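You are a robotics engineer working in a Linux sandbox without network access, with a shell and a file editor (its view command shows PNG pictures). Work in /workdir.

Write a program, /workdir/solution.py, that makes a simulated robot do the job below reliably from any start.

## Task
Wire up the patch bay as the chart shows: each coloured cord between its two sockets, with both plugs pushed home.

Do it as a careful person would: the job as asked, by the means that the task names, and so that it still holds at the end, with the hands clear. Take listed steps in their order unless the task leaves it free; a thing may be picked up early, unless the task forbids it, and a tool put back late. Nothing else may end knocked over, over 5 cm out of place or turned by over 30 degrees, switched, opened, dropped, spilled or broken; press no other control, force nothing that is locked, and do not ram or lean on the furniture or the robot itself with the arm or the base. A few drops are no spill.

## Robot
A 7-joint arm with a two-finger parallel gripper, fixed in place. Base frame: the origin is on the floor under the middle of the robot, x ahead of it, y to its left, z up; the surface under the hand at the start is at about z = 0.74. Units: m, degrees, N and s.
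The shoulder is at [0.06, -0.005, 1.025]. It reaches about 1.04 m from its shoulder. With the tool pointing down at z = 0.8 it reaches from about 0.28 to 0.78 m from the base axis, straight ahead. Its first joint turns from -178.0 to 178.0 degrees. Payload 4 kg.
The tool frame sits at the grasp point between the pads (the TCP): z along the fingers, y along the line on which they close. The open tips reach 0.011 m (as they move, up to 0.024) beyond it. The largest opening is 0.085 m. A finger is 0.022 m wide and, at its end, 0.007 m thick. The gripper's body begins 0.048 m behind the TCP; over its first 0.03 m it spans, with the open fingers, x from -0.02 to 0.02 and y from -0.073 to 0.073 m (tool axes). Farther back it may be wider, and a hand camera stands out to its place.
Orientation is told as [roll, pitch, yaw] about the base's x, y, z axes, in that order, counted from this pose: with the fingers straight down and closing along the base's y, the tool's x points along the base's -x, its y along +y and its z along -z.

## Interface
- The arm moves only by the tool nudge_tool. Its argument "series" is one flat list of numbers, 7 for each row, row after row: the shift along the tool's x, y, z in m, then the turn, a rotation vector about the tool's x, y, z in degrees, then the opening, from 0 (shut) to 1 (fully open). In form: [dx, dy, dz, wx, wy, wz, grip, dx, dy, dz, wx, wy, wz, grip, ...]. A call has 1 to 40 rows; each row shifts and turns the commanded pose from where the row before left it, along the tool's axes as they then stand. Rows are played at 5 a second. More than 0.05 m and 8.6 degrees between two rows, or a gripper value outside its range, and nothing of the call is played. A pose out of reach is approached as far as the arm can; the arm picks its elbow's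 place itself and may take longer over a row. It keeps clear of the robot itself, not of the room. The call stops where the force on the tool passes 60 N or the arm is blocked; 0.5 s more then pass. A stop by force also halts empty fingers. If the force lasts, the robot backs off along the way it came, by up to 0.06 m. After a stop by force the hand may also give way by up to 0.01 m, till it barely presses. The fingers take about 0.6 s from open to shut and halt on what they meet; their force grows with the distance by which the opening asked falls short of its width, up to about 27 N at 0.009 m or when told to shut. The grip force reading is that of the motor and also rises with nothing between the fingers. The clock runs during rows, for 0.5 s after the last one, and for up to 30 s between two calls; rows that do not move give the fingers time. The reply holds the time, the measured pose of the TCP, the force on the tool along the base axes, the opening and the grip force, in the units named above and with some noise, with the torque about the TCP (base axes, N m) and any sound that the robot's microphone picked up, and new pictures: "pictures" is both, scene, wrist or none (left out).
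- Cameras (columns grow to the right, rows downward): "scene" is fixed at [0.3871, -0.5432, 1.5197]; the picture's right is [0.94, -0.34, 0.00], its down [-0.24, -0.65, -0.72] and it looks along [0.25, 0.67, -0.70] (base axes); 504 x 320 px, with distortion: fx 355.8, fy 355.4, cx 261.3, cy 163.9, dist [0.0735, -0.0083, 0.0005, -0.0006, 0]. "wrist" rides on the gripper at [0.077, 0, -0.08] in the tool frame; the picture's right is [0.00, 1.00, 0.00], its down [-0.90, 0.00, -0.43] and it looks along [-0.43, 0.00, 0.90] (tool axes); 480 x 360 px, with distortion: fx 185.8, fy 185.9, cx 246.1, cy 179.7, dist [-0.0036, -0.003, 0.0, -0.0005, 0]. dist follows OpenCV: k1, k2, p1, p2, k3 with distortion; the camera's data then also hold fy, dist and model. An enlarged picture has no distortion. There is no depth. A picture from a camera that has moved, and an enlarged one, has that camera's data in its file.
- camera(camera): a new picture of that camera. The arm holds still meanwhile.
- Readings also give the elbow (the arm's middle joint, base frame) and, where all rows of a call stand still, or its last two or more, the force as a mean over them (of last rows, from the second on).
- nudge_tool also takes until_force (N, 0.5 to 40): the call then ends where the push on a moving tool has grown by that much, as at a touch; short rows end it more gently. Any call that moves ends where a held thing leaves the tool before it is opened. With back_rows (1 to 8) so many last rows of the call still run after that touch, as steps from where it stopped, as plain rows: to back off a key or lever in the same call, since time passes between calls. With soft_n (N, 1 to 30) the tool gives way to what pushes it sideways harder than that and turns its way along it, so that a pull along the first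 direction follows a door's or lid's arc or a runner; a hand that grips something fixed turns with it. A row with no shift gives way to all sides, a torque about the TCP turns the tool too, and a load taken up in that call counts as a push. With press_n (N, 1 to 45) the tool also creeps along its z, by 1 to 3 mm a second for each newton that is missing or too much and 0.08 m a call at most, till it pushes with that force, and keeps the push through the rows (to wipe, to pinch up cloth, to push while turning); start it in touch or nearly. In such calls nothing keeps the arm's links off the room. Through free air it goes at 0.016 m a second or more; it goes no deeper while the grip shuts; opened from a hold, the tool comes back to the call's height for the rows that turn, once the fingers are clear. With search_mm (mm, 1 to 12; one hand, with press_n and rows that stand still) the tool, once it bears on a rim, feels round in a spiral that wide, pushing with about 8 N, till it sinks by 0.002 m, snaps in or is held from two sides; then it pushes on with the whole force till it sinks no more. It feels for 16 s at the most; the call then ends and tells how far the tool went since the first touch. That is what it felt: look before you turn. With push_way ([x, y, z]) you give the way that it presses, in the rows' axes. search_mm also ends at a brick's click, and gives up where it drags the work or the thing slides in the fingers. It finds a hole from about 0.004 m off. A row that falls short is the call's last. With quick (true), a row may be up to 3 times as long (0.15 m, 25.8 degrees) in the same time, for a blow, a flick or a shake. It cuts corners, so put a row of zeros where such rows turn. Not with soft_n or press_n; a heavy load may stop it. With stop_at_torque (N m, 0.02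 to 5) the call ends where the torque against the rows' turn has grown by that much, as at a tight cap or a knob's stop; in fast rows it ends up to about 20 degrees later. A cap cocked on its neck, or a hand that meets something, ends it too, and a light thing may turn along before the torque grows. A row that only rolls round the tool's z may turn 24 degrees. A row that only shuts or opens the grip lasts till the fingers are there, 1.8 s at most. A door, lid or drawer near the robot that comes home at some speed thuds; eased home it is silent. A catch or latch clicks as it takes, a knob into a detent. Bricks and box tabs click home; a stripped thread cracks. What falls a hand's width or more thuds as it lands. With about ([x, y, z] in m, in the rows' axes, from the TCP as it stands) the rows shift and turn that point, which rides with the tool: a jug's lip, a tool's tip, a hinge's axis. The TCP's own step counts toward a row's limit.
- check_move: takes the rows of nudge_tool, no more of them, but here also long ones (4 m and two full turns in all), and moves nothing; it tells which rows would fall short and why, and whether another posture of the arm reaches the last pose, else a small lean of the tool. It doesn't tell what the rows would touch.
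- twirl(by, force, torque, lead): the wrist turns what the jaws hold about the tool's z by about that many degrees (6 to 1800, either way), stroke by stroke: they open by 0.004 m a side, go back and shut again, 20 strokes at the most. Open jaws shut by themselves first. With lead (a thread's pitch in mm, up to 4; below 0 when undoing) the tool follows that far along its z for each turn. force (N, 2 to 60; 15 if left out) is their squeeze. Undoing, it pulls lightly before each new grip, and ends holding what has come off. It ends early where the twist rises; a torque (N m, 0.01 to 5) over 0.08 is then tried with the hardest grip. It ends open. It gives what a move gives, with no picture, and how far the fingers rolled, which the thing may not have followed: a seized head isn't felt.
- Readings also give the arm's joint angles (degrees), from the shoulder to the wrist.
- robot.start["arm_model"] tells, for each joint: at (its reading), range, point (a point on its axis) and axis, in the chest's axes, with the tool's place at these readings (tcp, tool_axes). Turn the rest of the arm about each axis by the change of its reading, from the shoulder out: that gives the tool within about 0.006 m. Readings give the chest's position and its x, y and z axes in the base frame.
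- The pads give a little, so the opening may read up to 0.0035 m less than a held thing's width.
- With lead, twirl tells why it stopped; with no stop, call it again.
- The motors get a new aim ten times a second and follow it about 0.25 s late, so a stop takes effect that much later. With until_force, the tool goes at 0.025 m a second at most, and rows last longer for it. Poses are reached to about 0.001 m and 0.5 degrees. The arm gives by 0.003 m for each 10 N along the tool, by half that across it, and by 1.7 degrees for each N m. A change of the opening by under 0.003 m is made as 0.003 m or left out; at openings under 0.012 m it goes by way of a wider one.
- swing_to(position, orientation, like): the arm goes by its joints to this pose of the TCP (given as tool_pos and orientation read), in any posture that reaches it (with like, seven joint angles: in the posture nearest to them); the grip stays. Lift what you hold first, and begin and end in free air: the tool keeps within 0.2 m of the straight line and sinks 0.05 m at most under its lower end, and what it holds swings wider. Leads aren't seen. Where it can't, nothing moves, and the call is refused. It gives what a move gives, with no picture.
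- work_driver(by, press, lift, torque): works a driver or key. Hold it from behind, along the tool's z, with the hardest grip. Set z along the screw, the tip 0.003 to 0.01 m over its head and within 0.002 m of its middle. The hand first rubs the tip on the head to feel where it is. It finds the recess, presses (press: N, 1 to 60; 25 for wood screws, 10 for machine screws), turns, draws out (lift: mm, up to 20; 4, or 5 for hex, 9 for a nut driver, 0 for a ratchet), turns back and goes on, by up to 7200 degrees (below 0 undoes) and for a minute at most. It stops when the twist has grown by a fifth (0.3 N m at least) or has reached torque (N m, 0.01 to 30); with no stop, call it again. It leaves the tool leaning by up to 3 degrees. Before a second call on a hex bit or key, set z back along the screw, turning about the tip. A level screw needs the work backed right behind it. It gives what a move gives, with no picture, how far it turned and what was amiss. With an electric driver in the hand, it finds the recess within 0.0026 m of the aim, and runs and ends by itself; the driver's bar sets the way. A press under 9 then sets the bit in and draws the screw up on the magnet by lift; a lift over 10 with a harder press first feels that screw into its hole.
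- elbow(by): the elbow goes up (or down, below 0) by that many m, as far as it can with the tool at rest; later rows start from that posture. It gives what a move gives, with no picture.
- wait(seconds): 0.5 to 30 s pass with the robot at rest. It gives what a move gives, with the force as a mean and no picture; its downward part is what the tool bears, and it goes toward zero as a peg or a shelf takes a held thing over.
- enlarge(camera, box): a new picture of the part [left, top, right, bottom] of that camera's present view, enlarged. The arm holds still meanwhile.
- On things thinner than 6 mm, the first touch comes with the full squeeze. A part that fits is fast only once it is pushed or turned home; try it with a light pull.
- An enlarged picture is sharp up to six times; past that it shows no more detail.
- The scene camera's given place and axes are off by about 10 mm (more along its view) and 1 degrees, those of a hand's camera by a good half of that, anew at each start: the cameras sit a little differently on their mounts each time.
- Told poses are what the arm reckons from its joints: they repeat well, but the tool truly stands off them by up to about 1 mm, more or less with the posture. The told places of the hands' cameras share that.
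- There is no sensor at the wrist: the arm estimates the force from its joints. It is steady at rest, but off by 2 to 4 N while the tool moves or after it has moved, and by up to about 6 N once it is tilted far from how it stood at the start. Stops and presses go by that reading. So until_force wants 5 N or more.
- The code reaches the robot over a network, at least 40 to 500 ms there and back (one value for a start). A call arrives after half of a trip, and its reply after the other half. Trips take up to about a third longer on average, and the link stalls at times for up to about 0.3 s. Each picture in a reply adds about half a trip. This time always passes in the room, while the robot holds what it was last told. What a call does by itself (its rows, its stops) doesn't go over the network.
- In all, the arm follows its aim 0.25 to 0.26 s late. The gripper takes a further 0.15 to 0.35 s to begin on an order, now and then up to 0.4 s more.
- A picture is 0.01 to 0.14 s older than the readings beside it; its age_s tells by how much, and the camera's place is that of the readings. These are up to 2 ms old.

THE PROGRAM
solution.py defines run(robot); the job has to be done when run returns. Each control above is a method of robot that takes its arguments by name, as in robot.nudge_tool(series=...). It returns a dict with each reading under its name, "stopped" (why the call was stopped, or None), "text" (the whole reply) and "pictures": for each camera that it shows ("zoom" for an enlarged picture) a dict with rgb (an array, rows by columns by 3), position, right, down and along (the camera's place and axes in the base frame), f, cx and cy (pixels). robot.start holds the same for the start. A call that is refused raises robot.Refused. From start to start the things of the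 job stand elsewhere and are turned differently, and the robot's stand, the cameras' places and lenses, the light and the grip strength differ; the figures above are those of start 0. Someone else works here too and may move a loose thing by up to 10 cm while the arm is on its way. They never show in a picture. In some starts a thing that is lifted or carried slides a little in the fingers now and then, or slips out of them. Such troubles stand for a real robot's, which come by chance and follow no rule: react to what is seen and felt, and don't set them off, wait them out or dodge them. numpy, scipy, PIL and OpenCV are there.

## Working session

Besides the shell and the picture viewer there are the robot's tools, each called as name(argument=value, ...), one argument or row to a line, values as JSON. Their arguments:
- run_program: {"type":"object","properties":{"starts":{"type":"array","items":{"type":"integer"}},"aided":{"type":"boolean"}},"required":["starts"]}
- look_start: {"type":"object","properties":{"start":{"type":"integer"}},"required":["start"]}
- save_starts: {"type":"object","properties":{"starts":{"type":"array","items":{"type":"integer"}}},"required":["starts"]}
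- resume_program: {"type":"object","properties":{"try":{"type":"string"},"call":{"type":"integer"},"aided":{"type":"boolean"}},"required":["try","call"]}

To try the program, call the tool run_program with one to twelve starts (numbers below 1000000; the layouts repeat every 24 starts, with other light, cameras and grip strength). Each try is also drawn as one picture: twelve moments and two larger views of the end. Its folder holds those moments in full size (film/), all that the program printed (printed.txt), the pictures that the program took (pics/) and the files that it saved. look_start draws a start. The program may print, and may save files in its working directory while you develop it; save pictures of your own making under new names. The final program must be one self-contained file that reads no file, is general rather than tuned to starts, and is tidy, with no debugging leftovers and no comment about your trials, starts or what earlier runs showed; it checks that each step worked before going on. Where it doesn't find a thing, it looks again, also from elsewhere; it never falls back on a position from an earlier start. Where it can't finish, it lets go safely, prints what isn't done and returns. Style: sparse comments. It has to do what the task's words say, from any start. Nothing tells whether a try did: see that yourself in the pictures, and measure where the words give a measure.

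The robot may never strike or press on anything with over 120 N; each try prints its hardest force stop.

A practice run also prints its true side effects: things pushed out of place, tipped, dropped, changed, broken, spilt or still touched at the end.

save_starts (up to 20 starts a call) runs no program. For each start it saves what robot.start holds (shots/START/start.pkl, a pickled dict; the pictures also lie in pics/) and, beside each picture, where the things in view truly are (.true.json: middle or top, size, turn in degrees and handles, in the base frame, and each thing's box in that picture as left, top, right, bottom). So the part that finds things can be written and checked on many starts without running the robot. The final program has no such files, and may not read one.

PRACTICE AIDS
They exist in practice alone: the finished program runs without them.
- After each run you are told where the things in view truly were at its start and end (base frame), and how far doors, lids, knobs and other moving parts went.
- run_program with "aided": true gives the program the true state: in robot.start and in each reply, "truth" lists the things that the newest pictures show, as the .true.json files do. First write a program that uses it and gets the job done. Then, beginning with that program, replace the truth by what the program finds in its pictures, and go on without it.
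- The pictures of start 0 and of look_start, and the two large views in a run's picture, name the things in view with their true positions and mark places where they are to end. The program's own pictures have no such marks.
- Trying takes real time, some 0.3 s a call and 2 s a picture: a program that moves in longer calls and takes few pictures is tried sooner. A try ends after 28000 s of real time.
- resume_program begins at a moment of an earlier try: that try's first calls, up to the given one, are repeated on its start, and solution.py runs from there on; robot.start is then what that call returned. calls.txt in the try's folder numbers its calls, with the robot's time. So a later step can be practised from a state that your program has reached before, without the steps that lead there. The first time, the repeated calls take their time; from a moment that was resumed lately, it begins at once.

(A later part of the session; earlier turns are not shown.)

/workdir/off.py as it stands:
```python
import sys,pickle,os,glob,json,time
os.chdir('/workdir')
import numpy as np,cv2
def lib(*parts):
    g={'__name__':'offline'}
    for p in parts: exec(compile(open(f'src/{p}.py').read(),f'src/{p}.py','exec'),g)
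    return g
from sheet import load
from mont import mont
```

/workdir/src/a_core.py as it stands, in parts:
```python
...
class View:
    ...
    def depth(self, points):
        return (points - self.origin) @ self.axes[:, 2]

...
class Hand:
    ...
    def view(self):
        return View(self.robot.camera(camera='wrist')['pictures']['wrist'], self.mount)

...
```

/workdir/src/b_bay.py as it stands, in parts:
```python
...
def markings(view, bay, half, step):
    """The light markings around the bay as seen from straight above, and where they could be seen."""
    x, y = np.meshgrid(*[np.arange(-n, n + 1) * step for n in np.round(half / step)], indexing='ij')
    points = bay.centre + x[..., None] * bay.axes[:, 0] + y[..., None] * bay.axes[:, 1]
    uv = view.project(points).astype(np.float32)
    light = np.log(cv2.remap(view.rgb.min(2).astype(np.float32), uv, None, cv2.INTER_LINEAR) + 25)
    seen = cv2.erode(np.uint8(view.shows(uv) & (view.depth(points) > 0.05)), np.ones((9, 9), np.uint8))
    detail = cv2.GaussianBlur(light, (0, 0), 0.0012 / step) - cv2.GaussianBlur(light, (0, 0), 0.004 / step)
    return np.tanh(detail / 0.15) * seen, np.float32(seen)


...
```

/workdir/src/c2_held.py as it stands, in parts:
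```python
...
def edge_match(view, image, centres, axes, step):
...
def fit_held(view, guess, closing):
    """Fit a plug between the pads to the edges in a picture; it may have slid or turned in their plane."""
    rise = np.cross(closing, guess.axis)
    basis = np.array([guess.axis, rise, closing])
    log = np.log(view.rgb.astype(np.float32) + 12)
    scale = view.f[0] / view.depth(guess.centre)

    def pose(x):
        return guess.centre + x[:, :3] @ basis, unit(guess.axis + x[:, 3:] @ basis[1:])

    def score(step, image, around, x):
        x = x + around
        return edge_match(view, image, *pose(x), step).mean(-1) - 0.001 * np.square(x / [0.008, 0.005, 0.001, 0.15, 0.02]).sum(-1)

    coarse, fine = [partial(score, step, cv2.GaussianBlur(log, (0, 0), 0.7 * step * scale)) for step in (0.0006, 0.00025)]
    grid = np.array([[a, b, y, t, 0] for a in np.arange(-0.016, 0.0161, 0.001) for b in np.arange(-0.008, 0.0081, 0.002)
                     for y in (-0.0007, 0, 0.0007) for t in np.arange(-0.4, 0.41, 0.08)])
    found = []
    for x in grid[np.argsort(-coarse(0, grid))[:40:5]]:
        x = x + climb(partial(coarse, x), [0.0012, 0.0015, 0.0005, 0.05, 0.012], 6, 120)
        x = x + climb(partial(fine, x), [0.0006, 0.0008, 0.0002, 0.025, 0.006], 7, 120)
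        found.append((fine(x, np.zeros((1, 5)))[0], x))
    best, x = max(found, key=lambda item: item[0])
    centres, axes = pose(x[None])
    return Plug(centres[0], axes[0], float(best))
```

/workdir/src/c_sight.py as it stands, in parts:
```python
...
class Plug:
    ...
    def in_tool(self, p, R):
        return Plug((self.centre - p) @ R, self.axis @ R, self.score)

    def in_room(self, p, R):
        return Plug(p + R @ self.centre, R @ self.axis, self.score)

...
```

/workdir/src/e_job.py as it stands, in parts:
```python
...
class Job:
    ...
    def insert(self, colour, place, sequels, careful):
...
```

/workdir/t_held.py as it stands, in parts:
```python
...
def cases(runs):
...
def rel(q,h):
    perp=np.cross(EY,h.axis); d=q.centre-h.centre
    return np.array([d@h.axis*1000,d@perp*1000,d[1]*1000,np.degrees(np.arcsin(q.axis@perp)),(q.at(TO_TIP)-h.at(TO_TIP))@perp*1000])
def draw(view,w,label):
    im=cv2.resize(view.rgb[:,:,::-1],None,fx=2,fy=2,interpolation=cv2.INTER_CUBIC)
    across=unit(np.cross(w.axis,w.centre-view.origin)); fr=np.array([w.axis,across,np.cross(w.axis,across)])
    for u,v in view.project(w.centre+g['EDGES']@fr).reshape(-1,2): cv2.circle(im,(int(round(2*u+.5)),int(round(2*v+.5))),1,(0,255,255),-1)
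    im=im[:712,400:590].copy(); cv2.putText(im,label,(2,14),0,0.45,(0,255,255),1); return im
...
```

```bash
cd /workdir && sed -n 1,140p runs/012_start19/log.txt | cut -c1-260
```

```text
  #1 sw t=2 p=[520, 130, 1080] o=[0, 0, -20] F=[0, -1, -1] w=0.0851 q=[0, 25, -27, 70, 11, 87, 135] real 1/1 
  #2 nu t=4 p=[520, 130, 1080] o=[0, 0, -20] F=[0, -1, -1] w=0.0851 q=[0, 25, -27, 70, 11, 87, 135] real 1/2 
  #3 camera picture over
  #4 enlarge picture over
  #5 nu t=7 p=[650, 167, 908] o=[0, 0, -15] F=[-1, 0, 1] w=0.0851 q=[6, 50, -24, 58, 19, 75, 138] real 1/5 
  #6 camera picture cal
  #7 nu t=9 p=[644, 149, 925] o=[0, 5, -60] F=[0, 0, 0] w=0.0851 q=[4, 48, -17, 58, 8, 77, 102] real 1/7 
  #8 camera picture cal
  #9 nu t=11 p=[606, 157, 931] o=[-15, -8, -95] F=[0, 1, 0] w=0.0851 q=[15, 55, -6, 42, 6, 100, 65] real 1/9 
  #10 camera picture cal
  #11 nu t=14 p=[603, 141, 913] o=[18, -5, -50] F=[0, 0, -1] w=0.0851 q=[-1, 32, -20, 96, 12, 36, 108] real 1/11 
  #12 camera picture cal
  #13 nu t=17 p=[643, 205, 894] o=[-18, -10, -15] F=[1, 0, 0] w=0.0851 q=[24, 54, -14, 53, 32, 82, 124] real 1/13 
  #14 camera picture cal
  #15 nu t=19 p=[611, 179, 890] o=[0, -25, -20] F=[1, 0, 0] w=0.0851 q=[14, 37, -21, 94, 48, 44, 98] real 1/14 
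  #16 camera picture cal
CAL [ 0.0037  0.0001 -0.01   -0.002   0.0011 -0.0009] [0.633  0.1781 0.7845] 1.1 6 0.07
  #17 nu t=23 p=[612, 228, 1034] o=[0, -58, -12] F=[0, -1, -1] w=0.0851 q=[34, 25, -13, 107, 87, 50, 60] real 2/18 
  #18 enlarge picture chart
chart ['blue', 'orange', 'red', 'white', 'green', 'yellow', 'pink', 'purple', 'red', 'blue', 'green', 'yellow', 'white', 'orange', 'purple', 'pink']
  #19 nu t=25 p=[614, 97, 1034] o=[0, -58, -12] F=[2, 0, -1] w=0.0851 q=[21, 17, -8, 120, 103, 35, 52] real 1/20 
  #20 enlarge picture chart
chart ['blue', 'orange', 'red', 'white', 'green', 'yellow', 'pink', 'purple', 'red', 'blue', 'green', 'yellow', 'white', 'orange', 'purple', 'pink']
chart at [ 0.36  -0.017  0.117] [[-0.08, 0.48, -0.88], [-1.0, -0.04, 0.07], [-0.0, 0.88, 0.48]]
  #21 nu t=27 p=[542, 59, 1070] o=[0, -58, -12] F=[1, -3, -1] w=0.0851 q=[19, 3, -8, 130, 97, 32, 60] real 1/22 
  #22 sw t=38 p=[471, 21, 1069] o=[-14, -11, 46] F=[0, 0, -1] w=0.0851 q=[10, 2, 5, 103, 5, 58, -142] real 6/28 
  #23 nu t=39 p=[541, 23, 1020] o=[-14, -11, 46] F=[1, 0, -1] w=0.0851 q=[5, 14, 0, 99, 5, 50, -143] real 1/29 
  #24 enlarge picture survey
  #25 nu t=44 p=[496, 420, 1020] o=[-15, -10, 91] F=[0, 0, 0] w=0.0851 q=[36, 30, -15, 75, 14, 59, -144] real 2/34 
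  #26 enlarge picture survey
hints {'orange': ([-0.049, -0.272, -0.034], 1.78), 'yellow': ([0.167, -0.267, -0.027], 1.65), 'blue': ([0.022, -0.268, -0.029], 1.82), 'pink': ([0.102, -0.268, -0.038], 1.7), 'white': ([0.115, 0.26, -0.039], 1.64), 'red': ([0.032, 0.257, -0.029], 1.85), 'green
== red (0, 2) twin None laid False
STATE 26 {'mount': [0.00369, 0.00011, -0.00998, -0.00199, 0.00106, -0.00087], 'bay': ([0.63299, 0.17806, 0.78454], 1.101), 'grey': [147.2160155176479, 145.30323483870131, 133.97119352022077], 'seated': {}, 'chart': [[0.9928, 0.1675, 0.9012], [[-0.0797, 0.4761,
  #27 nu t=47 p=[468, 406, 1021] o=[-15, -10, 91] F=[0, 0, -1] w=0.0851 q=[37, 26, -15, 81, 13, 56, -145] real 1/36 
  #28 enlarge picture pair red
  #29 nu t=50 p=[668, 401, 1021] o=[-15, -10, 91] F=[0, -1, 0] w=0.0851 q=[29, 50, -15, 38, 12, 75, -128] real 1/38 
  #30 enlarge picture pair red
pair 0.91[49, 256, 16]-90/0 0.91[15, 257, 16]-91/0  err [-2.9, 0.9, -0.2] 0 (true slope 0)
plan 12 (0.46, 0.45, [0.0036, 0.0, 0.02], [0.94, 0.0, -0.34], False)
  #31 nu t=54 p=[643, 432, 810] o=[0, -20, 89] F=[0, -1, 0] w=0.0271 q=[22, 65, -21, 48, 2, 58, -122] real 2/41 
  #32 enlarge picture above red
above 0.86[16, 256, 16]-90/0 [ 0.8 -1.1  0. ]  err [-2.2, -0.3, -0.2] 1 (true slope 0)
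  #33 nu t=56 p=[644, 431, 776] o=[0, -20, 89] F=[0, -1, 0] w=0.0271 q=[22, 67, -21, 49, 2, 55, -121] real 1/43 
  #34 nu t=58 p=[644, 431, 776] o=[0, -20, 89] F=[-1, -1, 0] w=0.0145 q=[22, 67, -21, 49, 2, 55, -121] real 1/45 
  #35 nu t=60 p=[644, 431, 817] o=[0, -20, 89] F=[0, -2, -1] w=0.0145 q=[22, 64, -22, 48, 3, 59, -122] real 4/49 
  #36 enlarge picture held red
  in hand: believed [ 4.   0.  20.4] -20 true [ 3.5 -0.3 19.9] -20 tip err [-0.4 -0.3 -0.7] z 0.797
  #37 nu t=65 p=[464, 369, 1111] o=[0, -20, 91] F=[-1, 0, -1] w=0.0145 q=[17, 26, -27, 67, -4, 77, -129] real 9/59 
  #38 nu t=69 p=[469, 99, 780] o=[0, -20, 91] F=[-1, 0, 1] w=0.0145 q=[-18, 43, -25, 112, -7, 28, -84] real 6/65 
  #39 nu t=70 p=[470, 99, 770] o=[0, -20, 91] F=[-1, 0, 0] w=0.0145 q=[-18, 44, -25, 113, -7, 27, -83] real 2/67 
  #40 nu t=71 p=[470, 99, 770] o=[0, -20, 91] F=[-1, 0, 0] w=0.0277 q=[-18, 44, -25, 113, -7, 27, -83] real 1/68 
  #41 nu t=80 p=[470, 99, 981] o=[0, -20, 91] F=[-1, -1, -1] w=0.0277 q=[-22, 21, -28, 99, -11, 61, -88] real 5/74 
  #42 enlarge picture scene laid
== red (0, 2) twin None laid True
STATE 42 {'mount': [0.00369, 0.00011, -0.00998, -0.00199, 0.00106, -0.00087], 'bay': ([0.63299, 0.17806, 0.78454], 1.101), 'grey': [147.2160155176479, 145.30323483870131, 133.97119352022077], 'seated': {}, 'chart': [[0.9928, 0.1675, 0.9012], [[-0.0797, 0.4761,
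  #43 nu t=83 p=[540, 121, 1023] o=[0, 0, 90] F=[0, 0, 0] w=0.0277 q=[1, 29, -22, 75, 11, 78, -113] real 1/75 
  #44 enlarge picture pair red
  #45 nu t=85 p=[339, 120, 1022] o=[0, 0, 90] F=[0, 0, 0] w=0.0277 q=[-1, 2, -25, 109, 1, 69, -114] real 1/77 
  #46 enlarge picture pair red
pair 0.94[-167, -70, 7]-79/0  err [-4.5, 1.6, 0.1] 9 (true slope 1)
  #47 camera picture bay
bay 0.9 [-1. -0.] 0.0
plan 35 (1.37, 0.0, [-0.0065, 0.0, 0.0185], [0.5, 0.0, 0.87], False)
  #48 nu t=91 p=[465, 118, 797] o=[0, 60, 101] F=[2, -1, 0] w=0.0277 q=[38, 63, -15, 89, 54, 87, -163] real 3/84 
  #49 enlarge picture above red
above 0.91[-167, -70, 7]-79/0 [ 0.1 -0.3  0. ]  err [-4.4, 1.3, 0.1] 9 (true slope 1)
  #50 nu t=94 p=[465, 117, 761] o=[0, 60, 101] F=[1, 0, 0] w=0.0277 q=[39, 67, -14, 88, 55, 85, -165] real 1/86 
  #51 nu t=95 p=[465, 118, 762] o=[0, 60, 101] F=[2, 0, 0] w=0.0145 q=[39, 67, -14, 88, 55, 85, -165] real 1/87 
  #52 nu t=97 p=[464, 117, 802] o=[0, 60, 101] F=[2, 0, -2] w=0.0145 q=[38, 62, -15, 90, 54, 87, -163] real 4/91 
  #53 enlarge picture held red
  in hand: believed [-6.3 -0.  18.6] 60 true [-4.8 -1.6 19.4] 61 tip err [ 2.1  1.7 -0.1] z 0.788
  #54 nu t=102 p=[602, 220, 929] o=[0, -30, 76] F=[-1, -1, -1] w=0.0145 q=[-18, 44, -46, 86, 5, 45, -122] real 8/100 
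  #55 camera picture bay
bay 0.56 [0. 1.] 0.0
lean -104 30
  #56 nu t=106 p=[603, 220, 861] o=[0, -30, 76] F=[0, -2, 0] w=0.0145 q=[-16, 50, -42, 90, 6, 36, -119] real 8/109 
  #57 enlarge picture hover red
  in hand: believed [-6.3 -0.  18.6] 60 true [-5.  -0.9 19.7] 60 tip err [-0.8  1.   1.6] z 0.833
  #58 enlarge picture scene hover
  #59 nu t=109 p=[603, 220, 834] o=[0, -30, 76] F=[-1, 1, 2] w=0.0145 q=[-16, 52, -42, 91, 8, 32, -119] real 7/118 
  #60 nu t=112 p=[603, 220, 820] o=[0, -30, 76] F=[-6, -3, 24] w=0.0145 q=[-16, 54, -42, 92, 8, 30, -118] real 8/126 heard: snap
pushed 25 [ 1.1 -0.2  1. ] snap
  #61 nu t=114 p=[604, 220, 820] o=[0, -31, 76] F=[-1, -1, 0] w=0.0208 q=[-16, 54, -41, 92, 8, 30, -118] real 4/130 
  #62 nu t=116 p=[598, 198, 845] o=[0, -30, 76] F=[0, -1, 0] w=0.0208 q=[-19, 50, -42, 92, 7, 35, -117] real 2/132 
  #63 nu t=122 p=[598, 198, 980] o=[0, -30, 76] F=[0, -2, 0] w=0.0208 q=[-21, 40, -47, 83, 2, 52, -120] real 4/135 
  #64 enlarge picture scene in
== red (1, 0) twin (0, 2) laid False
STATE 64 {'mount': [0.00369, 0.00011, -0.00998, -0.00199, 0.00106, -0.00087], 'bay': ([0.63299, 0.17806, 0.78454], 1.101), 'grey': [147.2160155176479, 145.30323483870131, 133.97119352022077], 'seated': {(0, 2): 'red'}, 'chart': [[0.9928, 0.1675, 0.9012], [[-0.
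  #65 nu t=128 p=[522, 320, 1021] o=[0, 0, -135] F=[0, 0, -1] w=0.0208 q=[10, 49, -64, 58, 43, 94, -16] real 3/139 
  #66 enlarge picture wide red
wide 0.89[-103, 235, 7]93/0 0.47[-72, 52, 7]149/0
  #67 enlarge picture pair red
  #68 nu t=131 p=[381, 462, 1021] o=[0, 0, -135] F=[0, 0, 0] w=0.0208 q=[32, 48, -61, 58, 41, 93, -35] real 1/141 
  #69 enlarge picture pair red
pair 0.91[-103, 235, 7]93/0  err [-2.3, -0.1, -0.2] 0 (true slope 0)
  #70 camera picture bay
bay 0.72 [0. 0.] 0.0
plan 11 (2.02, 0.7, [0.006, -0.0, 0.0195], [-0.6, -0.0, 0.8], False)
  #71 nu t=139 p=[526, 400, 796] o=[0, -53, 93] F=[-1, -3, -1] w=0.0267 q=[-13, 74, -57, 93, 2, 19, -96] real 6/150 
  #72 enlarge picture above red
above 0.52[-103, 232, 7]98/0 [-0.3 -3.9  0. ]  err [-2.6, -4.0, -0.2] 6 (true slope 0)
  #73 nu t=142 p=[527, 395, 765] o=[0, -53, 93] F=[-3, -3, 4] w=0.0267 q=[-13, 77, -56, 93, 2, 18, -93] real 7/158 
  #74 nu t=144 p=[527, 395, 765] o=[0, -53, 94] F=[-1, -3, 1] w=0.0132 q=[-13, 77, -56, 92, 2, 18, -93] real 4/162 
  #75 nu t=146 p=[526, 395, 804] o=[0, -53, 94] F=[-1, -2, -1] w=0.0132 q=[-14, 72, -56, 93, 0, 20, -95] real 6/169 
  #76 enlarge picture held red
  in hand: believed [ 6.7  0.  21. ] 127 true [ 3.8 -0.9 25. ] 127 tip err [-1. -5.  0.] z 0.786
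  #77 nu t=158 p=[647, 326, 929] o=[0, 37, 121] F=[1, 0, 0] w=0.0132 q=[42, 64, -11, 32, 46, 95, -107] real 32/202 
  #78 camera picture bay
bay 0.91 [-0. -1.] 0.0
lean 121 37
  #79 nu t=162 p=[648, 327, 861] o=[0, 37, 121] F=[2, 0, 0] w=0.0132 q=[42, 68, -10, 38, 45, 88, -112] real 12/215 
  #80 enlarge picture hover red
  in hand: believed [ 6.7  0.  21. ] 127 true [ 3.5  0.  25.7] 128 tip err [ 0.1 -0.5  5.7] z 0.829
  #81 enlarge picture scene hover
  #82 nu t=165 p=[648, 326, 836] o=[0, 37, 121] F=[2, 0, 3] w=0.0132 q=[42, 69, -10, 38, 45, 86, -114] real 8/225 
  #83 nu t=168 p=[648, 327, 823] o=[0, 38, 120] F=[-4, -4, 24] w=0.0132 q=[42, 71, -9, 38, 45, 86, -115] real 8/234 heard: snap
pushed 25 [ 1.4 -0.2  4.6] snap
  #84 nu t=170 p=[648, 327, 823] o=[0, 38, 121] F=[2, 0, -1] w=0.0211 q=[42, 71, -9, 38, 45, 86, -115] real 4/238 
  #85 nu t=172 p=[633, 349, 838] o=[1, 36, 122] F=[1, 1, -2] w=0.0211 q=[44, 70, -10, 35, 43, 89, -113] real 4/242 
  #86 nu t=179 p=[604, 318, 982] o=[1, 36, 122] F=[1, 0, -1] w=0.0211 q=[44, 55, -9, 42, 42, 96, -108] real 4/246 
  #87 enlarge picture scene in
== blue (0, 0) twin None laid False
STATE 87 {'mount': [0.00369, 0.00011, -0.00998, -0.00199, 0.00106, -0.00087], 'bay': ([0.63299, 0.17806, 0.78454], 1.101), 'grey': [147.2160155176479, 145.30323483870131, 133.97119352022077], 'seated': {(0, 2): 'red', (1, 0): 'red'}, 'chart': [[0.9928, 0.1675,
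  #88 nu t=185 p=[670, -107, 1033] o=[0, 0, -90] F=[0, 0, 0] w=0.0211 q=[-24, 54, -54, 37, 41, 101, 84] real 3/249 
  #89 enlarge picture pair blue
  #90 nu t=187 p=[470, -106, 1032] o=[0, 0, -90] F=[0, 1, 0] w=0.0211 q=[-57, 31, -68, 88, 29, 81, 77] real 1/251 
  #91 enlarge picture pair blue
pair 0.93[40, -269, 16]92/0 0.93[6, -269, 16]92/0 
plan 60 (0.42, 0.23, [0.0018, 0.0, 0.0177], [1.0, -0.0, 0.0], False)
  #92 nu t=191 p=[645, -93, 811] o=[0, 0, -88] F=[-1, 1, 0] w=0.0271 q=[-32, 61, -51, 71, 48, 68, 71] real 2/255 
  #93 enlarge picture above blue
above 0.92[7, -268, 16]92/0 [0.5 1.  0. ] 
  #94 nu t=194 p=[644, -92, 773] o=[0, 0, -88] F=[0, 0, 1] w=0.0271 q=[-31, 65, -50, 71, 50, 66, 70] real 1/257 
  #95 nu t=196 p=[645, -93, 773] o=[0, 0, -88] F=[0, 1, 0] w=0.0145 q=[-31, 65, -50, 71, 50, 66, 70] real 2/258 
  #96 nu t=198 p=[644, -92, 813] o=[0, 0, -88] F=[-1, 0, 0] w=0.0145 q=[-32, 62, -52, 70, 47, 70, 72] real 4/262 
  #97 enlarge picture held blue
  #98 nu t=204 p=[469, 165, 1108] o=[0, 0, -89] F=[0, 0, -1] w=0.0145 q=[-15, 29, -64, 72, 25, 93, 47] real 9/273 
  #99 nu t=209 p=[463, 436, 780] o=[0, 0, -89] F=[-1, 0, -1] w=0.0145 q=[26, 63, -46, 71, 45, 64, 16] real 8/280 
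  #100 nu t=210 p=[463, 436, 769] o=[0, 0, -89] F=[0, 1, 0] w=0.0145 q=[26, 63, -45, 71, 45, 63, 16] real 2/282 
  #101 nu t=212 p=[463, 436, 770] o=[0, 0, -89] F=[-1, 0, -1] w=0.0277 q=[26, 63, -45, 71, 45, 63, 16] real 2/285 
```

```bash
cd /workdir && cp -r src src_012 && python3 - <<'E'
import re
s=open('src/c2_held.py').read()
s=s.replace("log = np.log(view.rgb.astype(np.float32) + 12)","light = np.sqrt(view.rgb.astype(np.float32) / 32)")
s=s.replace("cv2.GaussianBlur(log,","cv2.GaussianBlur(light,")
s=s.replace("""        return edge_match(view, image, *pose(x), step).mean(-1) - 0.001 * np.square(x / [0.008, 0.005, 0.001, 0.15, 0.02]).sum(-1)
""","""        doubt = np.log1p(np.square(x / [0.003, 0.0015, 0.001, 0.045, 0.02])).sum(-1)
        return edge_match(view, image, *pose(x), step).mean(-1) - 0.008 * doubt
""")
open('src/c2_held.py','w').write(s)
E
time python3 t_held.py 012_start0,012_start4,012_start19,012_start23 hover 2>&1 | tail -62
```

```text
012_start0 58 hover red     0.62 fit [ 1.   1.3 -0.7 -0.1  1.2] true [ 1.1 -0.5 -0.9  0.3 -0.2] 0.7s
012_start0 82 hover red     0.64 fit [ 2.3 -0.6  1.   1.3  0.6] true [ 1.5 -1.2 -0.4  0.8 -0.5] 0.6s
012_start0 120 hover blue    0.57 fit [ 0.9  1.7  1.3 -0.8  1. ] true None 0.6s
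012_start0 186 hover blue    0.58 fit [-0.4  2.4 -0.4  6.5  8. ] true None 0.6s
012_start0 287 hover green   0.49 fit [-4.8 -0.4  0.5 -2.8 -2.8] true [-5.7  1.7 -0.7 -6.2 -3.7] 0.6s
012_start0 329 hover yellow  0.63 fit [ 1.5  0.3 -0.4 -0.4  0. ] true None 0.6s
012_start0 369 hover yellow  0.44 fit [ 1.6  0.5 -0.1  1.   1.4] true None 0.6s
012_start0 409 hover white   0.48 fit [-0.5  0.4  0.9 -0.2  0.2] true [-0.6 -0.2  0.3  0.2  0. ] 0.6s
012_start0 475 hover orange  0.64 fit [0.5 0.3 0.4 1.1 1.3] true [ 0.2 -0.6  0.1  0.1 -0.5] 0.6s
012_start0 502 hover orange  0.56 fit [ 0.1  1.7 -0.3 -0.7  1.1] true [-0.3  0.6  1.3  1.6  2. ] 0.5s
012_start0 544 hover purple  0.66 fit [1.2 1.1 0.1 0.1 1.2] true [ 1.9 -0.3  0.7  0.1 -0.3] 0.6s
012_start0 655 hover pink    0.49 fit [-0.4  3.   0.9 -2.1  1.2] true None 0.6s
012_start0 696 hover pink    0.57 fit [ 2.6  0.7 -0.2  1.3  1.8] true None 0.6s
012_start4 90 hover red     0.54 fit [ 5.3 -1.2  1.   2.5  1. ] true [ 3.8 -1.4  0.3  0.8 -0.7] 0.6s
012_start4 129 hover blue    0.53 fit [ 2.2  0.   0.3 -0.8 -0.7] true None 0.6s
012_start4 195 hover green   0.56 fit [ 1.9 -0.5 -0.4  2.5  1.6] true [ 0.6  0.2 -0.1 -0.4 -0.1] 0.6s
012_start4 261 hover yellow  0.58 fit [ 1.  -0.3 -0.   0.7  0.3] true None 0.6s
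012_start4 303 hover yellow  0.43 fit [ 3.   0.6  0.9 -4.6 -3.4] true None 0.6s
012_start4 357 hover white   0.51 fit [ 1.9 -0.2  0.8 -0.1 -0.2] true [ 0.9 -0.4 -0.7  0.6  0.1] 0.6s
012_start4 420 hover orange  0.38 fit [ 3.2  0.  -0.9  0.7  0.6] true [ 2.1 -0.4 -0.7 -0.3 -0.7] 0.6s
012_start4 484 hover purple  0.52 fit [ 2.2 -0.4 -0.4  2.   1.4] true [ 0.7  0.5 -0.7  0.3  0.8] 0.6s
012_start4 569 hover pink    0.41 fit [ 3.6 -0.9  1.   1.9  0.7] true None 0.6s
012_start4 610 hover pink    0.36 fit [-7.6 -0.3 -0.1  3.8  3. ] true None 0.6s
012_start19 57 hover red     0.59 fit [2.4 1.2 1.6 1.2 2.2] true [ 1.6  0.6 -0.9  0.2  0.8] 0.6s
012_start19 118 hover blue    0.57 fit [ 2.8  1.1 -0.2  0.7  1.7] true None 0.6s
012_start19 185 hover green   0.59 fit [3.3 0.8 2.  0.7 1.4] true [2.1 0.  0.1 0.2 0.2] 0.6s
012_start19 208 hover green   0.54 fit [ 0.1 -0.7  1.1  5.7  4.2] true [-0.3 -0.5 -0.5 -3.6 -3.6] 0.6s
012_start19 253 hover yellow  0.60 fit [1.2 0.1 1.3 0.6 0.6] true None 0.6s
012_start19 294 hover yellow  0.61 fit [-0.4  0.4  0.6  4.4  4.2] true None 0.6s
012_start19 335 hover white   0.40 fit [ 0.3  0.7 -0.8 -0.2  0.5] true [-0.2  1.2  1.  -0.4  0.9] 0.5s
012_start19 399 hover orange  0.51 fit [1.6 0.8 0.9 5.5 5.6] true [ 0.1  0.1 -0.1  0.1  0.2] 0.6s
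012_start19 464 hover purple  0.61 fit [ 2.8  0.5  1.7 -0.3  0.3] true [ 1.5  0.1 -0.8  0.4  0.4] 0.5s
012_start19 526 hover pink    0.48 fit [ 0.8  0.1 -0.5  0.5  0.6] true None 0.5s
012_start19 586 hover pink    0.45 fit [1.4 0.  1.9 1.4 1.2] true None 0.6s
012_start23 137 hover red     0.54 fit [ 1.7 -0.2  1.2  0.4  0.1] true [ 0.4  1.9  0.  -0.8  1.2] 0.6s
012_start23 176 hover blue    0.50 fit [ 0.9  1.   1.2 -0.3  0.8] true None 0.6s
012_start23 240 hover green   0.51 fit [3.  0.2 0.5 0.9 1. ] true [ 3.4 -1.9  2.2  0.4 -1.5] 0.6s
012_start23 263 hover green   0.35 fit [4.1 2.1 1.  1.7 3.6] true [ 2.6  4.  -0.2  2.6  6.2] 0.6s
012_start23 306 hover yellow  0.51 fit [ 2.1 -0.3  0.3  0.3 -0. ] true None 0.6s
012_start23 348 hover yellow  0.40 fit [ 3.3 -0.7  0.9 -3.1 -3.4] true None 0.6s
012_start23 396 hover white   0.39 fit [-0.1  1.   1.1  1.   1.8] true [-0.9  0.5 -0.6  0.4  0.9] 0.5s
012_start23 470 hover orange  0.39 fit [0.4 0.1 0.9 1.6 1.5] true [-0.6  0.6 -0.6 -0.4  0.3] 0.5s
012_start23 583 hover orange  0.51 fit [ 2.6  0.9 -0.8  1.   1.7] true [ 2.7 -0.8  1.   0.3 -0.5] 0.6s
012_start23 621 hover purple  0.51 fit [3.3 0.4 0.6 0.  0.4] true [ 3.5 -2.   1.6 -0.1 -2.1] 0.6s
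012_start23 663 hover purple  0.48 fit [ 2.4  2.3 -0.3 -4.6 -1.7] true [ 2.2 -1.  -0.8 -0.1 -1.1] 0.6s
012_start23 798 hover pink    0.46 fit [ 3.2 -0.1  0.   0.9  0.6] true None 0.6s
median [0.84 0.49 0.64 0.55 1.22] mad [0.7  1.24 1.27 1.48 1.16] max [1.5 3.3 2.4 9.4 7.9]
real	0m28.345s
user	0m25.586s
sys	0m3.038s
```

```bash
cd /workdir && cat > /tmp/th.py <<'E'
import sys; sys.path.insert(0,'/workdir'); sys.argv=['x']
from t_held import *
want={('012_start19',208),('012_start19',399),('012_start23',663),('012_start0',287),('012_start0',186),('012_start4',610),('012_start19',294),('012_start23',263)}
ims=[]
for run,n,tag,view,p,R,h,t in cases(sorted({w[0] for w in want})):
    if (run,n) in want:
        w=fit_held(view,h.in_room(p,R),R[:,1]); ims.append(draw(view,w,'%d %.2f'%(n,w.score)))
cv2.imwrite('v/a.png',np.hstack(ims))
E
python3 /tmp/th.py
```

```text
(no output)
```

View /workdir/v/a.png

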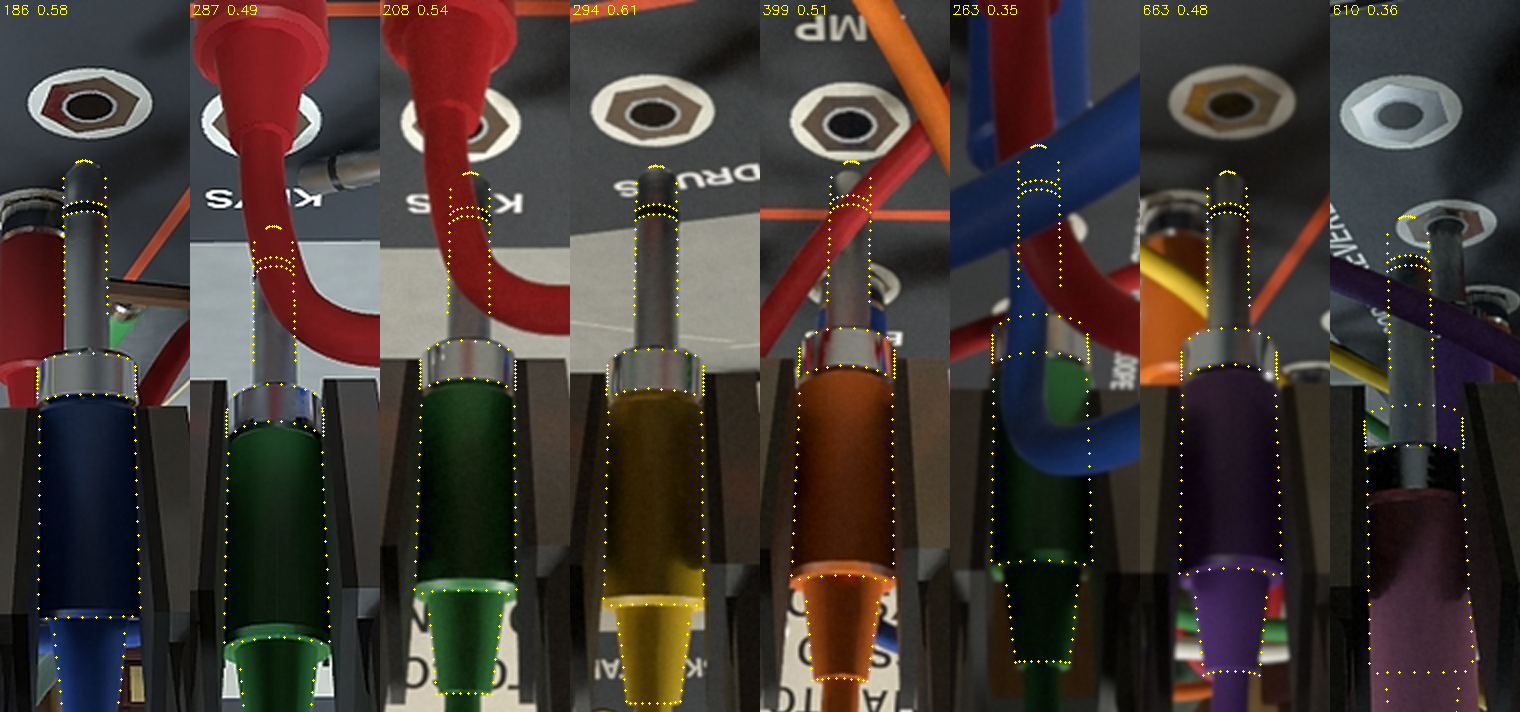

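```bash
cd /workdir && cat > /tmp/th2.py <<'E'
import sys; sys.path.insert(0,'/workdir'); sys.argv=['x']
from t_held import *
rows=[]
for run,n,tag,view,p,R,h,t in cases('012_start0,012_start4,012_start19,012_start23'.split(',')):
    w=fit_held(view,h.in_room(p,R),R[:,1]); q=w.in_tool(p,R)
    light=np.sqrt(view.rgb.astype(np.float32)/32); scale=view.f[0]/view.depth(w.centre); st=0.00025
    e=edge_match(view,cv2.GaussianBlur(light,(0,0),0.7*st*scale),w.centre[None],w.axis[None],st)[0]
    rows.append((min(e[1],e[2]),'%s %4d %-13s %.2f'%(run[4:],n,tag,w.score),(e[[0,1,2,3,4,5,6,7,8,13,14]]*100).round().astype(int),rel(q,h).round(1),t and (rel(q,h)-rel(t,h)).round(1)))
for r in sorted(rows,key=lambda r:r[0]): print(*r[1:])
E
python3 /tmp/th2.py
```

```text
start0  287 hover green   0.49 [ 4  0  5 68 63 76  1 70 69  9 56] [-4.8 -0.4  0.5 -2.8 -2.8] [ 1.  -2.   1.2  3.4  0.9]
start0  409 hover white   0.48 [ 2  0  0 39 19 70 51 48 67 51 66] [-0.5  0.4  0.9 -0.2  0.2] [ 0.2  0.5  0.6 -0.4  0.2]
start0  655 hover pink    0.49 [ 2 22  0 66 74 63 65 24 66 48 23] [-0.4  3.   0.9 -2.1  1.2] None
start4  610 hover pink    0.36 [59 54  0  8 73  5  0 10 59 55 36] [-7.6 -0.3 -0.1  3.8  3. ] None
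start19  526 hover pink    0.48 [20  4  0 50 74 57 42 59 48 46 13] [ 0.8  0.1 -0.5  0.5  0.6] None
start23  263 hover green   0.35 [41  0  0 20 47 59 70  8 31  9 15] [4.1 2.1 1.  1.7 3.6] [ 1.5 -1.9  1.3 -0.9 -2.6]
start23  396 hover white   0.39 [ 5  0  6 45 38 54 48  8  8 54 58] [-0.1  1.   1.1  1.   1.8] [0.8 0.4 1.7 0.6 0.9]
start23  470 hover orange  0.39 [ 3  0  6 38 68 43 58 37 60  4  6] [0.4 0.1 0.9 1.6 1.5] [ 1.  -0.5  1.5  2.1  1.3]
start23  562 held orange   0.25 [ 3 25  0 20 51 12  1  8  8 14 44] [-11.3  -0.3  -1.1   0.6   0.2] None
start0  369 hover yellow  0.44 [52  0  5 35 40 64 59 34 45 17 41] [ 1.6  0.5 -0.1  1.   1.4] None
start19  335 hover white   0.40 [ 8  1  3 10 55 49 47 65 30 50 44] [ 0.3  0.7 -0.8 -0.2  0.5] [ 0.5 -0.6 -1.8  0.2 -0.5]
start23  348 hover yellow  0.40 [ 5  5 15 17 17 55 59 16 46 52 40] [ 3.3 -0.7  0.9 -3.1 -3.4] None
start19  399 hover orange  0.51 [76  6 12 67 76 67 74 36 26 28 43] [1.6 0.8 0.9 5.5 5.6] [1.5 0.8 1.  5.4 5.4]
start0  502 hover orange  0.56 [18  9 40 56 80 76 58 41 32 65 79] [ 0.1  1.7 -0.3 -0.7  1.1] [ 0.4  1.1 -1.6 -2.3 -0.9]
start4  303 hover yellow  0.43 [ 6 16 27 30 53 60 68 49 35  5 18] [ 3.   0.6  0.9 -4.6 -3.4] None
start19  208 hover green   0.54 [28 24 25 65 80 77 70 11 67 52  9] [ 0.1 -0.7  1.1  5.7  4.2] [ 0.4 -0.2  1.5  9.4  7.9]
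start4  420 hover orange  0.38 [ 5 39 29 51 52 64 54  7 35 12 32] [ 3.2  0.  -0.9  0.7  0.6] [ 1.1  0.4 -0.2  1.   1.3]
start4  569 hover pink    0.41 [ 8 31 29 52 66 51 61 49 38 12 21] [ 3.6 -0.9  1.   1.9  0.7] None
start19  586 hover pink    0.45 [ 9 35 42 66 61 57 55 36 60  9 32] [1.4 0.  1.9 1.4 1.2] None
start23  392 held white    0.47 [64 43 41 41 49 44 39 62 59 52 50] [-0.1 -0.5  1.1  0.1 -0.4] [ 0.8 -1.   1.8 -0.4 -1.3]
start23  344 held yellow   0.49 [60 46 42 36 47 40 43 54 57 51 53] [ 2.7 -0.4  0.9 -4.8 -4.6] None
start23  172 held blue     0.53 [60 43 43 54 45 42 34 55 58 57 60] [ 1.   0.8  0.5 -1.7 -0.6] None
start23  133 held red      0.48 [60 44 43 55 54 43 54 36 36 49 47] [ 1.4 -0.1  1.2 -0.7 -0.6] [ 1.  -1.9  1.1  0.1 -1.8]
start23  466 held orange   0.55 [66 43 44 51 50 50 49 58 56 54 52] [-0.2 -0.3  1.   0.5  0.2] [ 0.4 -0.9  1.7  0.9 -0.1]
start23  659 held purple   0.43 [61 50 45 51 51 50 47 37 38 45 46] [ 2.8  1.5  1.3 -5.9 -3.5] [ 0.6  2.5  2.1 -5.8 -2.5]
start4  416 held orange   0.54 [67 49 47 59 52 52 48 59 63 59 62] [ 2.3 -0.2  0.8  0.7  0.5] [0.2 0.2 1.5 1.  1.1]
start23  617 held purple   0.48 [59 49 47 41 51 44 47 45 48 56 57] [ 2.6 -0.1  0.1 -0.3 -0.4] [-1.   1.9 -1.5 -0.2  1.7]
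start4  565 held pink     0.50 [64 51 48 56 37 37 35 55 58 51 56] [ 1.5 -0.2  1.   0.6  0.3] None
start4  125 held blue     0.57 [65 50 48 61 59 54 57 54 61 57 62] [ 0.6  0.5  0.8 -1.4 -0.7] None
start23  302 held yellow   0.54 [60 49 49 38 50 46 50 45 43 58 56] [ 0.7 -0.5  0.3 -0.1 -0.6] None
start23  579 held orange   0.47 [57 51 49 34 54 44 44 35 35 56 59] [ 2.5 -0.1 -0.   0.5  0.3] [-0.3  0.6 -1.   0.2  0.8]
start23  137 hover red     0.54 [31 64 49 50 72 52 44 64 54 36 54] [ 1.7 -0.2  1.2  0.4  0.1] [ 1.3 -2.   1.1  1.1 -1.1]
start23  236 held green    0.50 [56 51 49 41 43 54 45 50 53 58 59] [ 2.2 -0.2  0.2  0.5  0.2] [-1.2  1.7 -2.   0.1  1.8]
start4  353 held white    0.54 [64 50 50 50 46 40 40 58 59 52 57] [ 1.3  0.   0.7 -0.9 -0.8] [ 0.4  0.4  1.4 -1.5 -0.9]
start23  583 hover orange  0.51 [50 54 50 52 65 58 53 35 26 65 60] [ 2.6  0.9 -0.8  1.   1.7] [-0.2  1.6 -1.8  0.6  2.2]
start19  522 held pink     0.54 [63 50 52 56 50 42 36 54 60 55 59] [ 0.3 -0.6 -0.1  0.8  0.1] None
start23  306 hover yellow  0.51 [24 57 50 48 63 64 55 50 49 59 38] [ 2.1 -0.3  0.3  0.3 -0. ] None
start19  331 held white    0.53 [64 53 51 58 49 48 38 54 59 50 55] [ 0.8  0.3 -0.4 -0.4 -0.1] [ 1.  -1.  -1.4 -0.  -1. ]
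start23  663 hover purple  0.48 [46 51 55 45 63 47 45 51 66 37 48] [ 2.4  2.3 -0.3 -4.6 -1.7] [ 0.2  3.3  0.6 -4.5 -0.6]
start19  395 held orange   0.59 [65 51 53 55 55 58 52 62 63 55 57] [ 0.4  0.2 -0.2  0.8  0.8] [ 0.3  0.1 -0.1  0.7  0.7]
start23  794 held pink     0.47 [65 53 52 36 39 39 35 48 50 56 55] [ 2.2 -0.5  0.5  0.4 -0.2] None
start4  299 held yellow   0.54 [61 56 52 39 59 50 45 53 56 47 56] [ 1.3  0.9  0.6 -6.2 -4.4] None
start23  240 hover green   0.51 [38 57 53 40 68 58 54 49 39 70 46] [3.  0.2 0.5 0.9 1. ] [-0.4  2.1 -1.7  0.5  2.5]
start23  621 hover purple  0.51 [40 54 54 49 63 54 51 47 36 72 63] [3.3 0.4 0.6 0.  0.4] [-0.2  2.4 -1.1  0.1  2.5]
start4  191 held green    0.55 [63 57 54 52 63 44 50 51 55 58 53] [ 1.8 -1.7 -0.5  1.4 -0.5] [ 1.2 -1.9 -0.3  1.8 -0.3]
start23  798 hover pink    0.46 [31 58 54 58 64 53 27 52 46 36 32] [ 3.2 -0.1  0.   0.9  0.6] None
start23  176 hover blue    0.50 [22 57 55 46 73 44 32 56 24 46 45] [ 0.9  1.   1.2 -0.3  0.8] None
start19  249 held yellow   0.58 [60 59 55 47 51 57 55 51 55 60 60] [ 0.2 -0.5  1.5 -0.5 -1. ] None
start4  480 held purple   0.54 [63 56 55 40 57 51 43 53 49 53 50] [ 1.5 -0.6 -0.5  1.   0.2] [ 0.8 -1.1  0.2  0.7 -0.6]
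start0  405 held white    0.59 [69 56 55 60 50 42 51 61 65 62 63] [-0.3 -0.2  1.2  0.  -0.2] [ 0.3 -0.1  0.9 -0.2 -0.2]
start4  357 hover white   0.51 [26 64 55 43 54 51 49 50 48 40 43] [ 1.9 -0.2  0.8 -0.1 -0.2] [ 1.   0.2  1.5 -0.6 -0.4]
start0  651 held pink     0.55 [69 56 56 66 41 53 38 56 62 59 63] [0.  0.3 1.6 0.3 0.5] None
start0  471 held orange   0.63 [71 56 56 58 62 51 47 63 65 59 64] [-0.   0.2  1.   0.6  0.7] [-0.2  0.8  0.9  0.5  1.3]
start0  283 held green    0.58 [70 61 57 60 74 53  0 56 52 58 60] [-5.5  0.3  1.  -5.9 -4.7] [ 0.2 -1.3  1.7  0.3 -1.1]
start0  116 held blue     0.58 [69 57 57 61 64 56 48 63 68 61 66] [ 0.9  1.6  1.  -2.1 -0.3] None
start4   86 held red      0.59 [64 59 57 64 64 52 53 54 59 67 69] [ 4.2 -0.6  0.9  1.3  0.5] [0.5 0.8 0.6 0.5 1.2]
start19  114 held blue     0.60 [61 57 59 62 65 49 45 58 60 61 64] [ 1.1  0.2 -0.5 -0.7 -0.4] None
start19  464 hover purple  0.61 [42 66 57 50 79 67 62 67 58 75 67] [ 2.8  0.5  1.7 -0.3  0.3] [ 1.2  0.5  2.4 -0.7 -0.1]
start19  294 hover yellow  0.61 [41 58 64 61 71 65 45 68 71 72 69] [-0.4  0.4  0.6  4.4  4.2] None
start4  257 held yellow   0.54 [63 59 58 47 53 50 55 49 46 56 56] [ 0.9 -1.2  0.  -0.2 -1.3] None
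start19  181 held green    0.58 [63 60 58 58 61 62 46 60 63 57 62] [1.4 0.6 1.7 0.  0.6] [-0.7  0.5  1.6 -0.2  0.4]
start19  460 held purple   0.57 [59 60 58 59 59 63 53 61 63 59 63] [ 0.9  0.4  1.3 -0.9 -0.3] [-0.6  0.4  2.1 -1.3 -0.7]
start4  129 hover blue    0.53 [19 63 58 57 78 45 48 52 29 51 42] [ 2.2  0.   0.3 -0.8 -0.7] None
start4   90 hover red     0.54 [70 64 59 48 74 54 57 62 67 42 36] [ 5.3 -1.2  1.   2.5  1. ] [1.5 0.2 0.6 1.7 1.7]
start23  259 held green    0.40 [24 60 59 46 43 39 35 29 39 19 49] [ 3.9  2.8  0.9 -1.   2. ] [ 1.3 -1.2  1.1 -3.5 -4.3]
start19   53 held red      0.59 [55 61 59 65 62 49 46 57 69 58 63] [0.2 1.1 1.6 0.3 1.3] [-1.4  0.5  2.4  0.1  0.6]
start19  582 held pink     0.47 [65 59 60 36 41 33 58 37 41 40 47] [ 1.1  0.4  1.8 -0.2  0.2] None
start19  118 hover blue    0.57 [67 59 62 54 78 58 56 50 25 38 45] [ 2.8  1.1 -0.2  0.7  1.7] None
start4  606 held pink     0.45 [62 60 61 80 62 35  0 49 47 51 50] [-13.8  -0.9  -0.2   1.2   0.1] None
start19  204 held green    0.56 [61 64 61 57 72 44 34 64 65 63 65] [ 0.1 -0.2  0.   4.7  3.8] [0.4 0.3 0.5 8.3 7.4]
start19  253 hover yellow  0.60 [51 63 62 60 71 70 61 62 57 60 33] [1.2 0.1 1.3 0.6 0.6] None
start0   54 held red      0.63 [68 66 63 67 65 58 45 67 72 61 67] [-0.4  2.6 -0.6 -1.   1.7] [-1.6  3.1  0.2 -1.3  2. ]
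start19  185 hover green   0.59 [41 65 63 46 75 62 55 64 63 73 69] [3.3 0.8 2.  0.7 1.4] [1.1 0.7 1.9 0.5 1.2]
start4  484 hover purple  0.52 [20 67 63 55 76 60 41 59 43 63 23] [ 2.2 -0.4 -0.4  2.   1.4] [ 1.5 -0.9  0.3  1.7  0.6]
start4  261 hover yellow  0.58 [35 63 64 59 69 71 58 61 46 65 59] [ 1.  -0.3 -0.   0.7  0.3] None
start19   57 hover red     0.59 [33 65 64 47 74 63 59 65 61 73 66] [2.4 1.2 1.6 1.2 2.2] [0.9 0.6 2.4 1.  1.4]
start0  475 hover orange  0.64 [27 69 64 66 80 76 67 48 51 59 53] [0.5 0.3 0.4 1.1 1.3] [0.3 1.  0.3 1.  1.8]
start0  540 held purple   0.58 [61 66 64 62 60 54 48 57 60 58 65] [ 0.8  0.9 -0.7 -0.6  0.3] [-1.1  1.2 -1.4 -0.7  0.6]
start0  325 held yellow   0.59 [67 68 65 62 55 51 49 56 61 61 63] [ 0.2  0.6 -0.1 -0.8 -0.1] None
start0  692 held pink     0.54 [66 65 65 47 40 57 54 51 56 48 49] [ 2.1 -0.8 -0.   1.1  0.1] None
start0   78 held red      0.66 [72 65 66 62 70 57 68 63 67 70 69] [ 1.3 -0.4  1.4  1.   0.4] [-0.2  0.8  1.8  0.2  1. ]
start0  120 hover blue    0.57 [38 69 65 54 83 53 56 43 41 54 50] [ 0.9  1.7  1.3 -0.8  1. ] None
start0  365 held yellow   0.57 [70 67 66 62 59 53 54 56 59 45 48] [0.5 0.5 1.  0.4 0.8] None
start19  290 held yellow   0.55 [58 66 66 35 67 61 55 43 49 37 42] [-0.2 -1.6  0.4  3.5  1.5] None
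start0  498 held orange   0.60 [66 68 66 57 68 51 46 57 69 54 63] [-1.1  2.4  0.1 -5.2 -2.1] [-0.9  1.8 -1.2 -6.7 -4. ]
start4  195 hover green   0.56 [28 67 67 57 75 64 47 63 53 69 65] [ 1.9 -0.5 -0.4  2.5  1.6] [ 1.3 -0.8 -0.2  2.9  1.8]
start0  544 hover purple  0.66 [31 71 67 71 83 71 56 63 58 72 55] [1.2 1.1 0.1 0.1 1.2] [-0.7  1.5 -0.6  0.   1.5]
start0  696 hover pink    0.57 [41 68 71 68 76 63 59 50 59 61 18] [ 2.6  0.7 -0.2  1.3  1.8] None
start0   58 hover red     0.62 [42 72 68 52 82 66 55 71 70 77 58] [ 1.   1.3 -0.7 -0.1  1.2] [-0.1  1.8  0.1 -0.5  1.4]
start0  329 hover yellow  0.63 [48 70 69 61 75 75 69 64 62 62 41] [ 1.5  0.3 -0.4 -0.4  0. ] None
start0   82 hover red     0.64 [33 74 69 65 84 70 44 52 77 65 70] [ 2.3 -0.6  1.   1.3  0.6] [0.8 0.7 1.4 0.5 1.1]
start0  182 held blue     0.60 [57 70 69 54 80 55 53 67 67 63 64] [-1.4  2.   0.3  5.6  6.8] None
start0  186 hover blue    0.58 [26 69 71 74 83 73  1 67 79 27 28] [-0.4  2.4 -0.4  6.5  8. ] None
```

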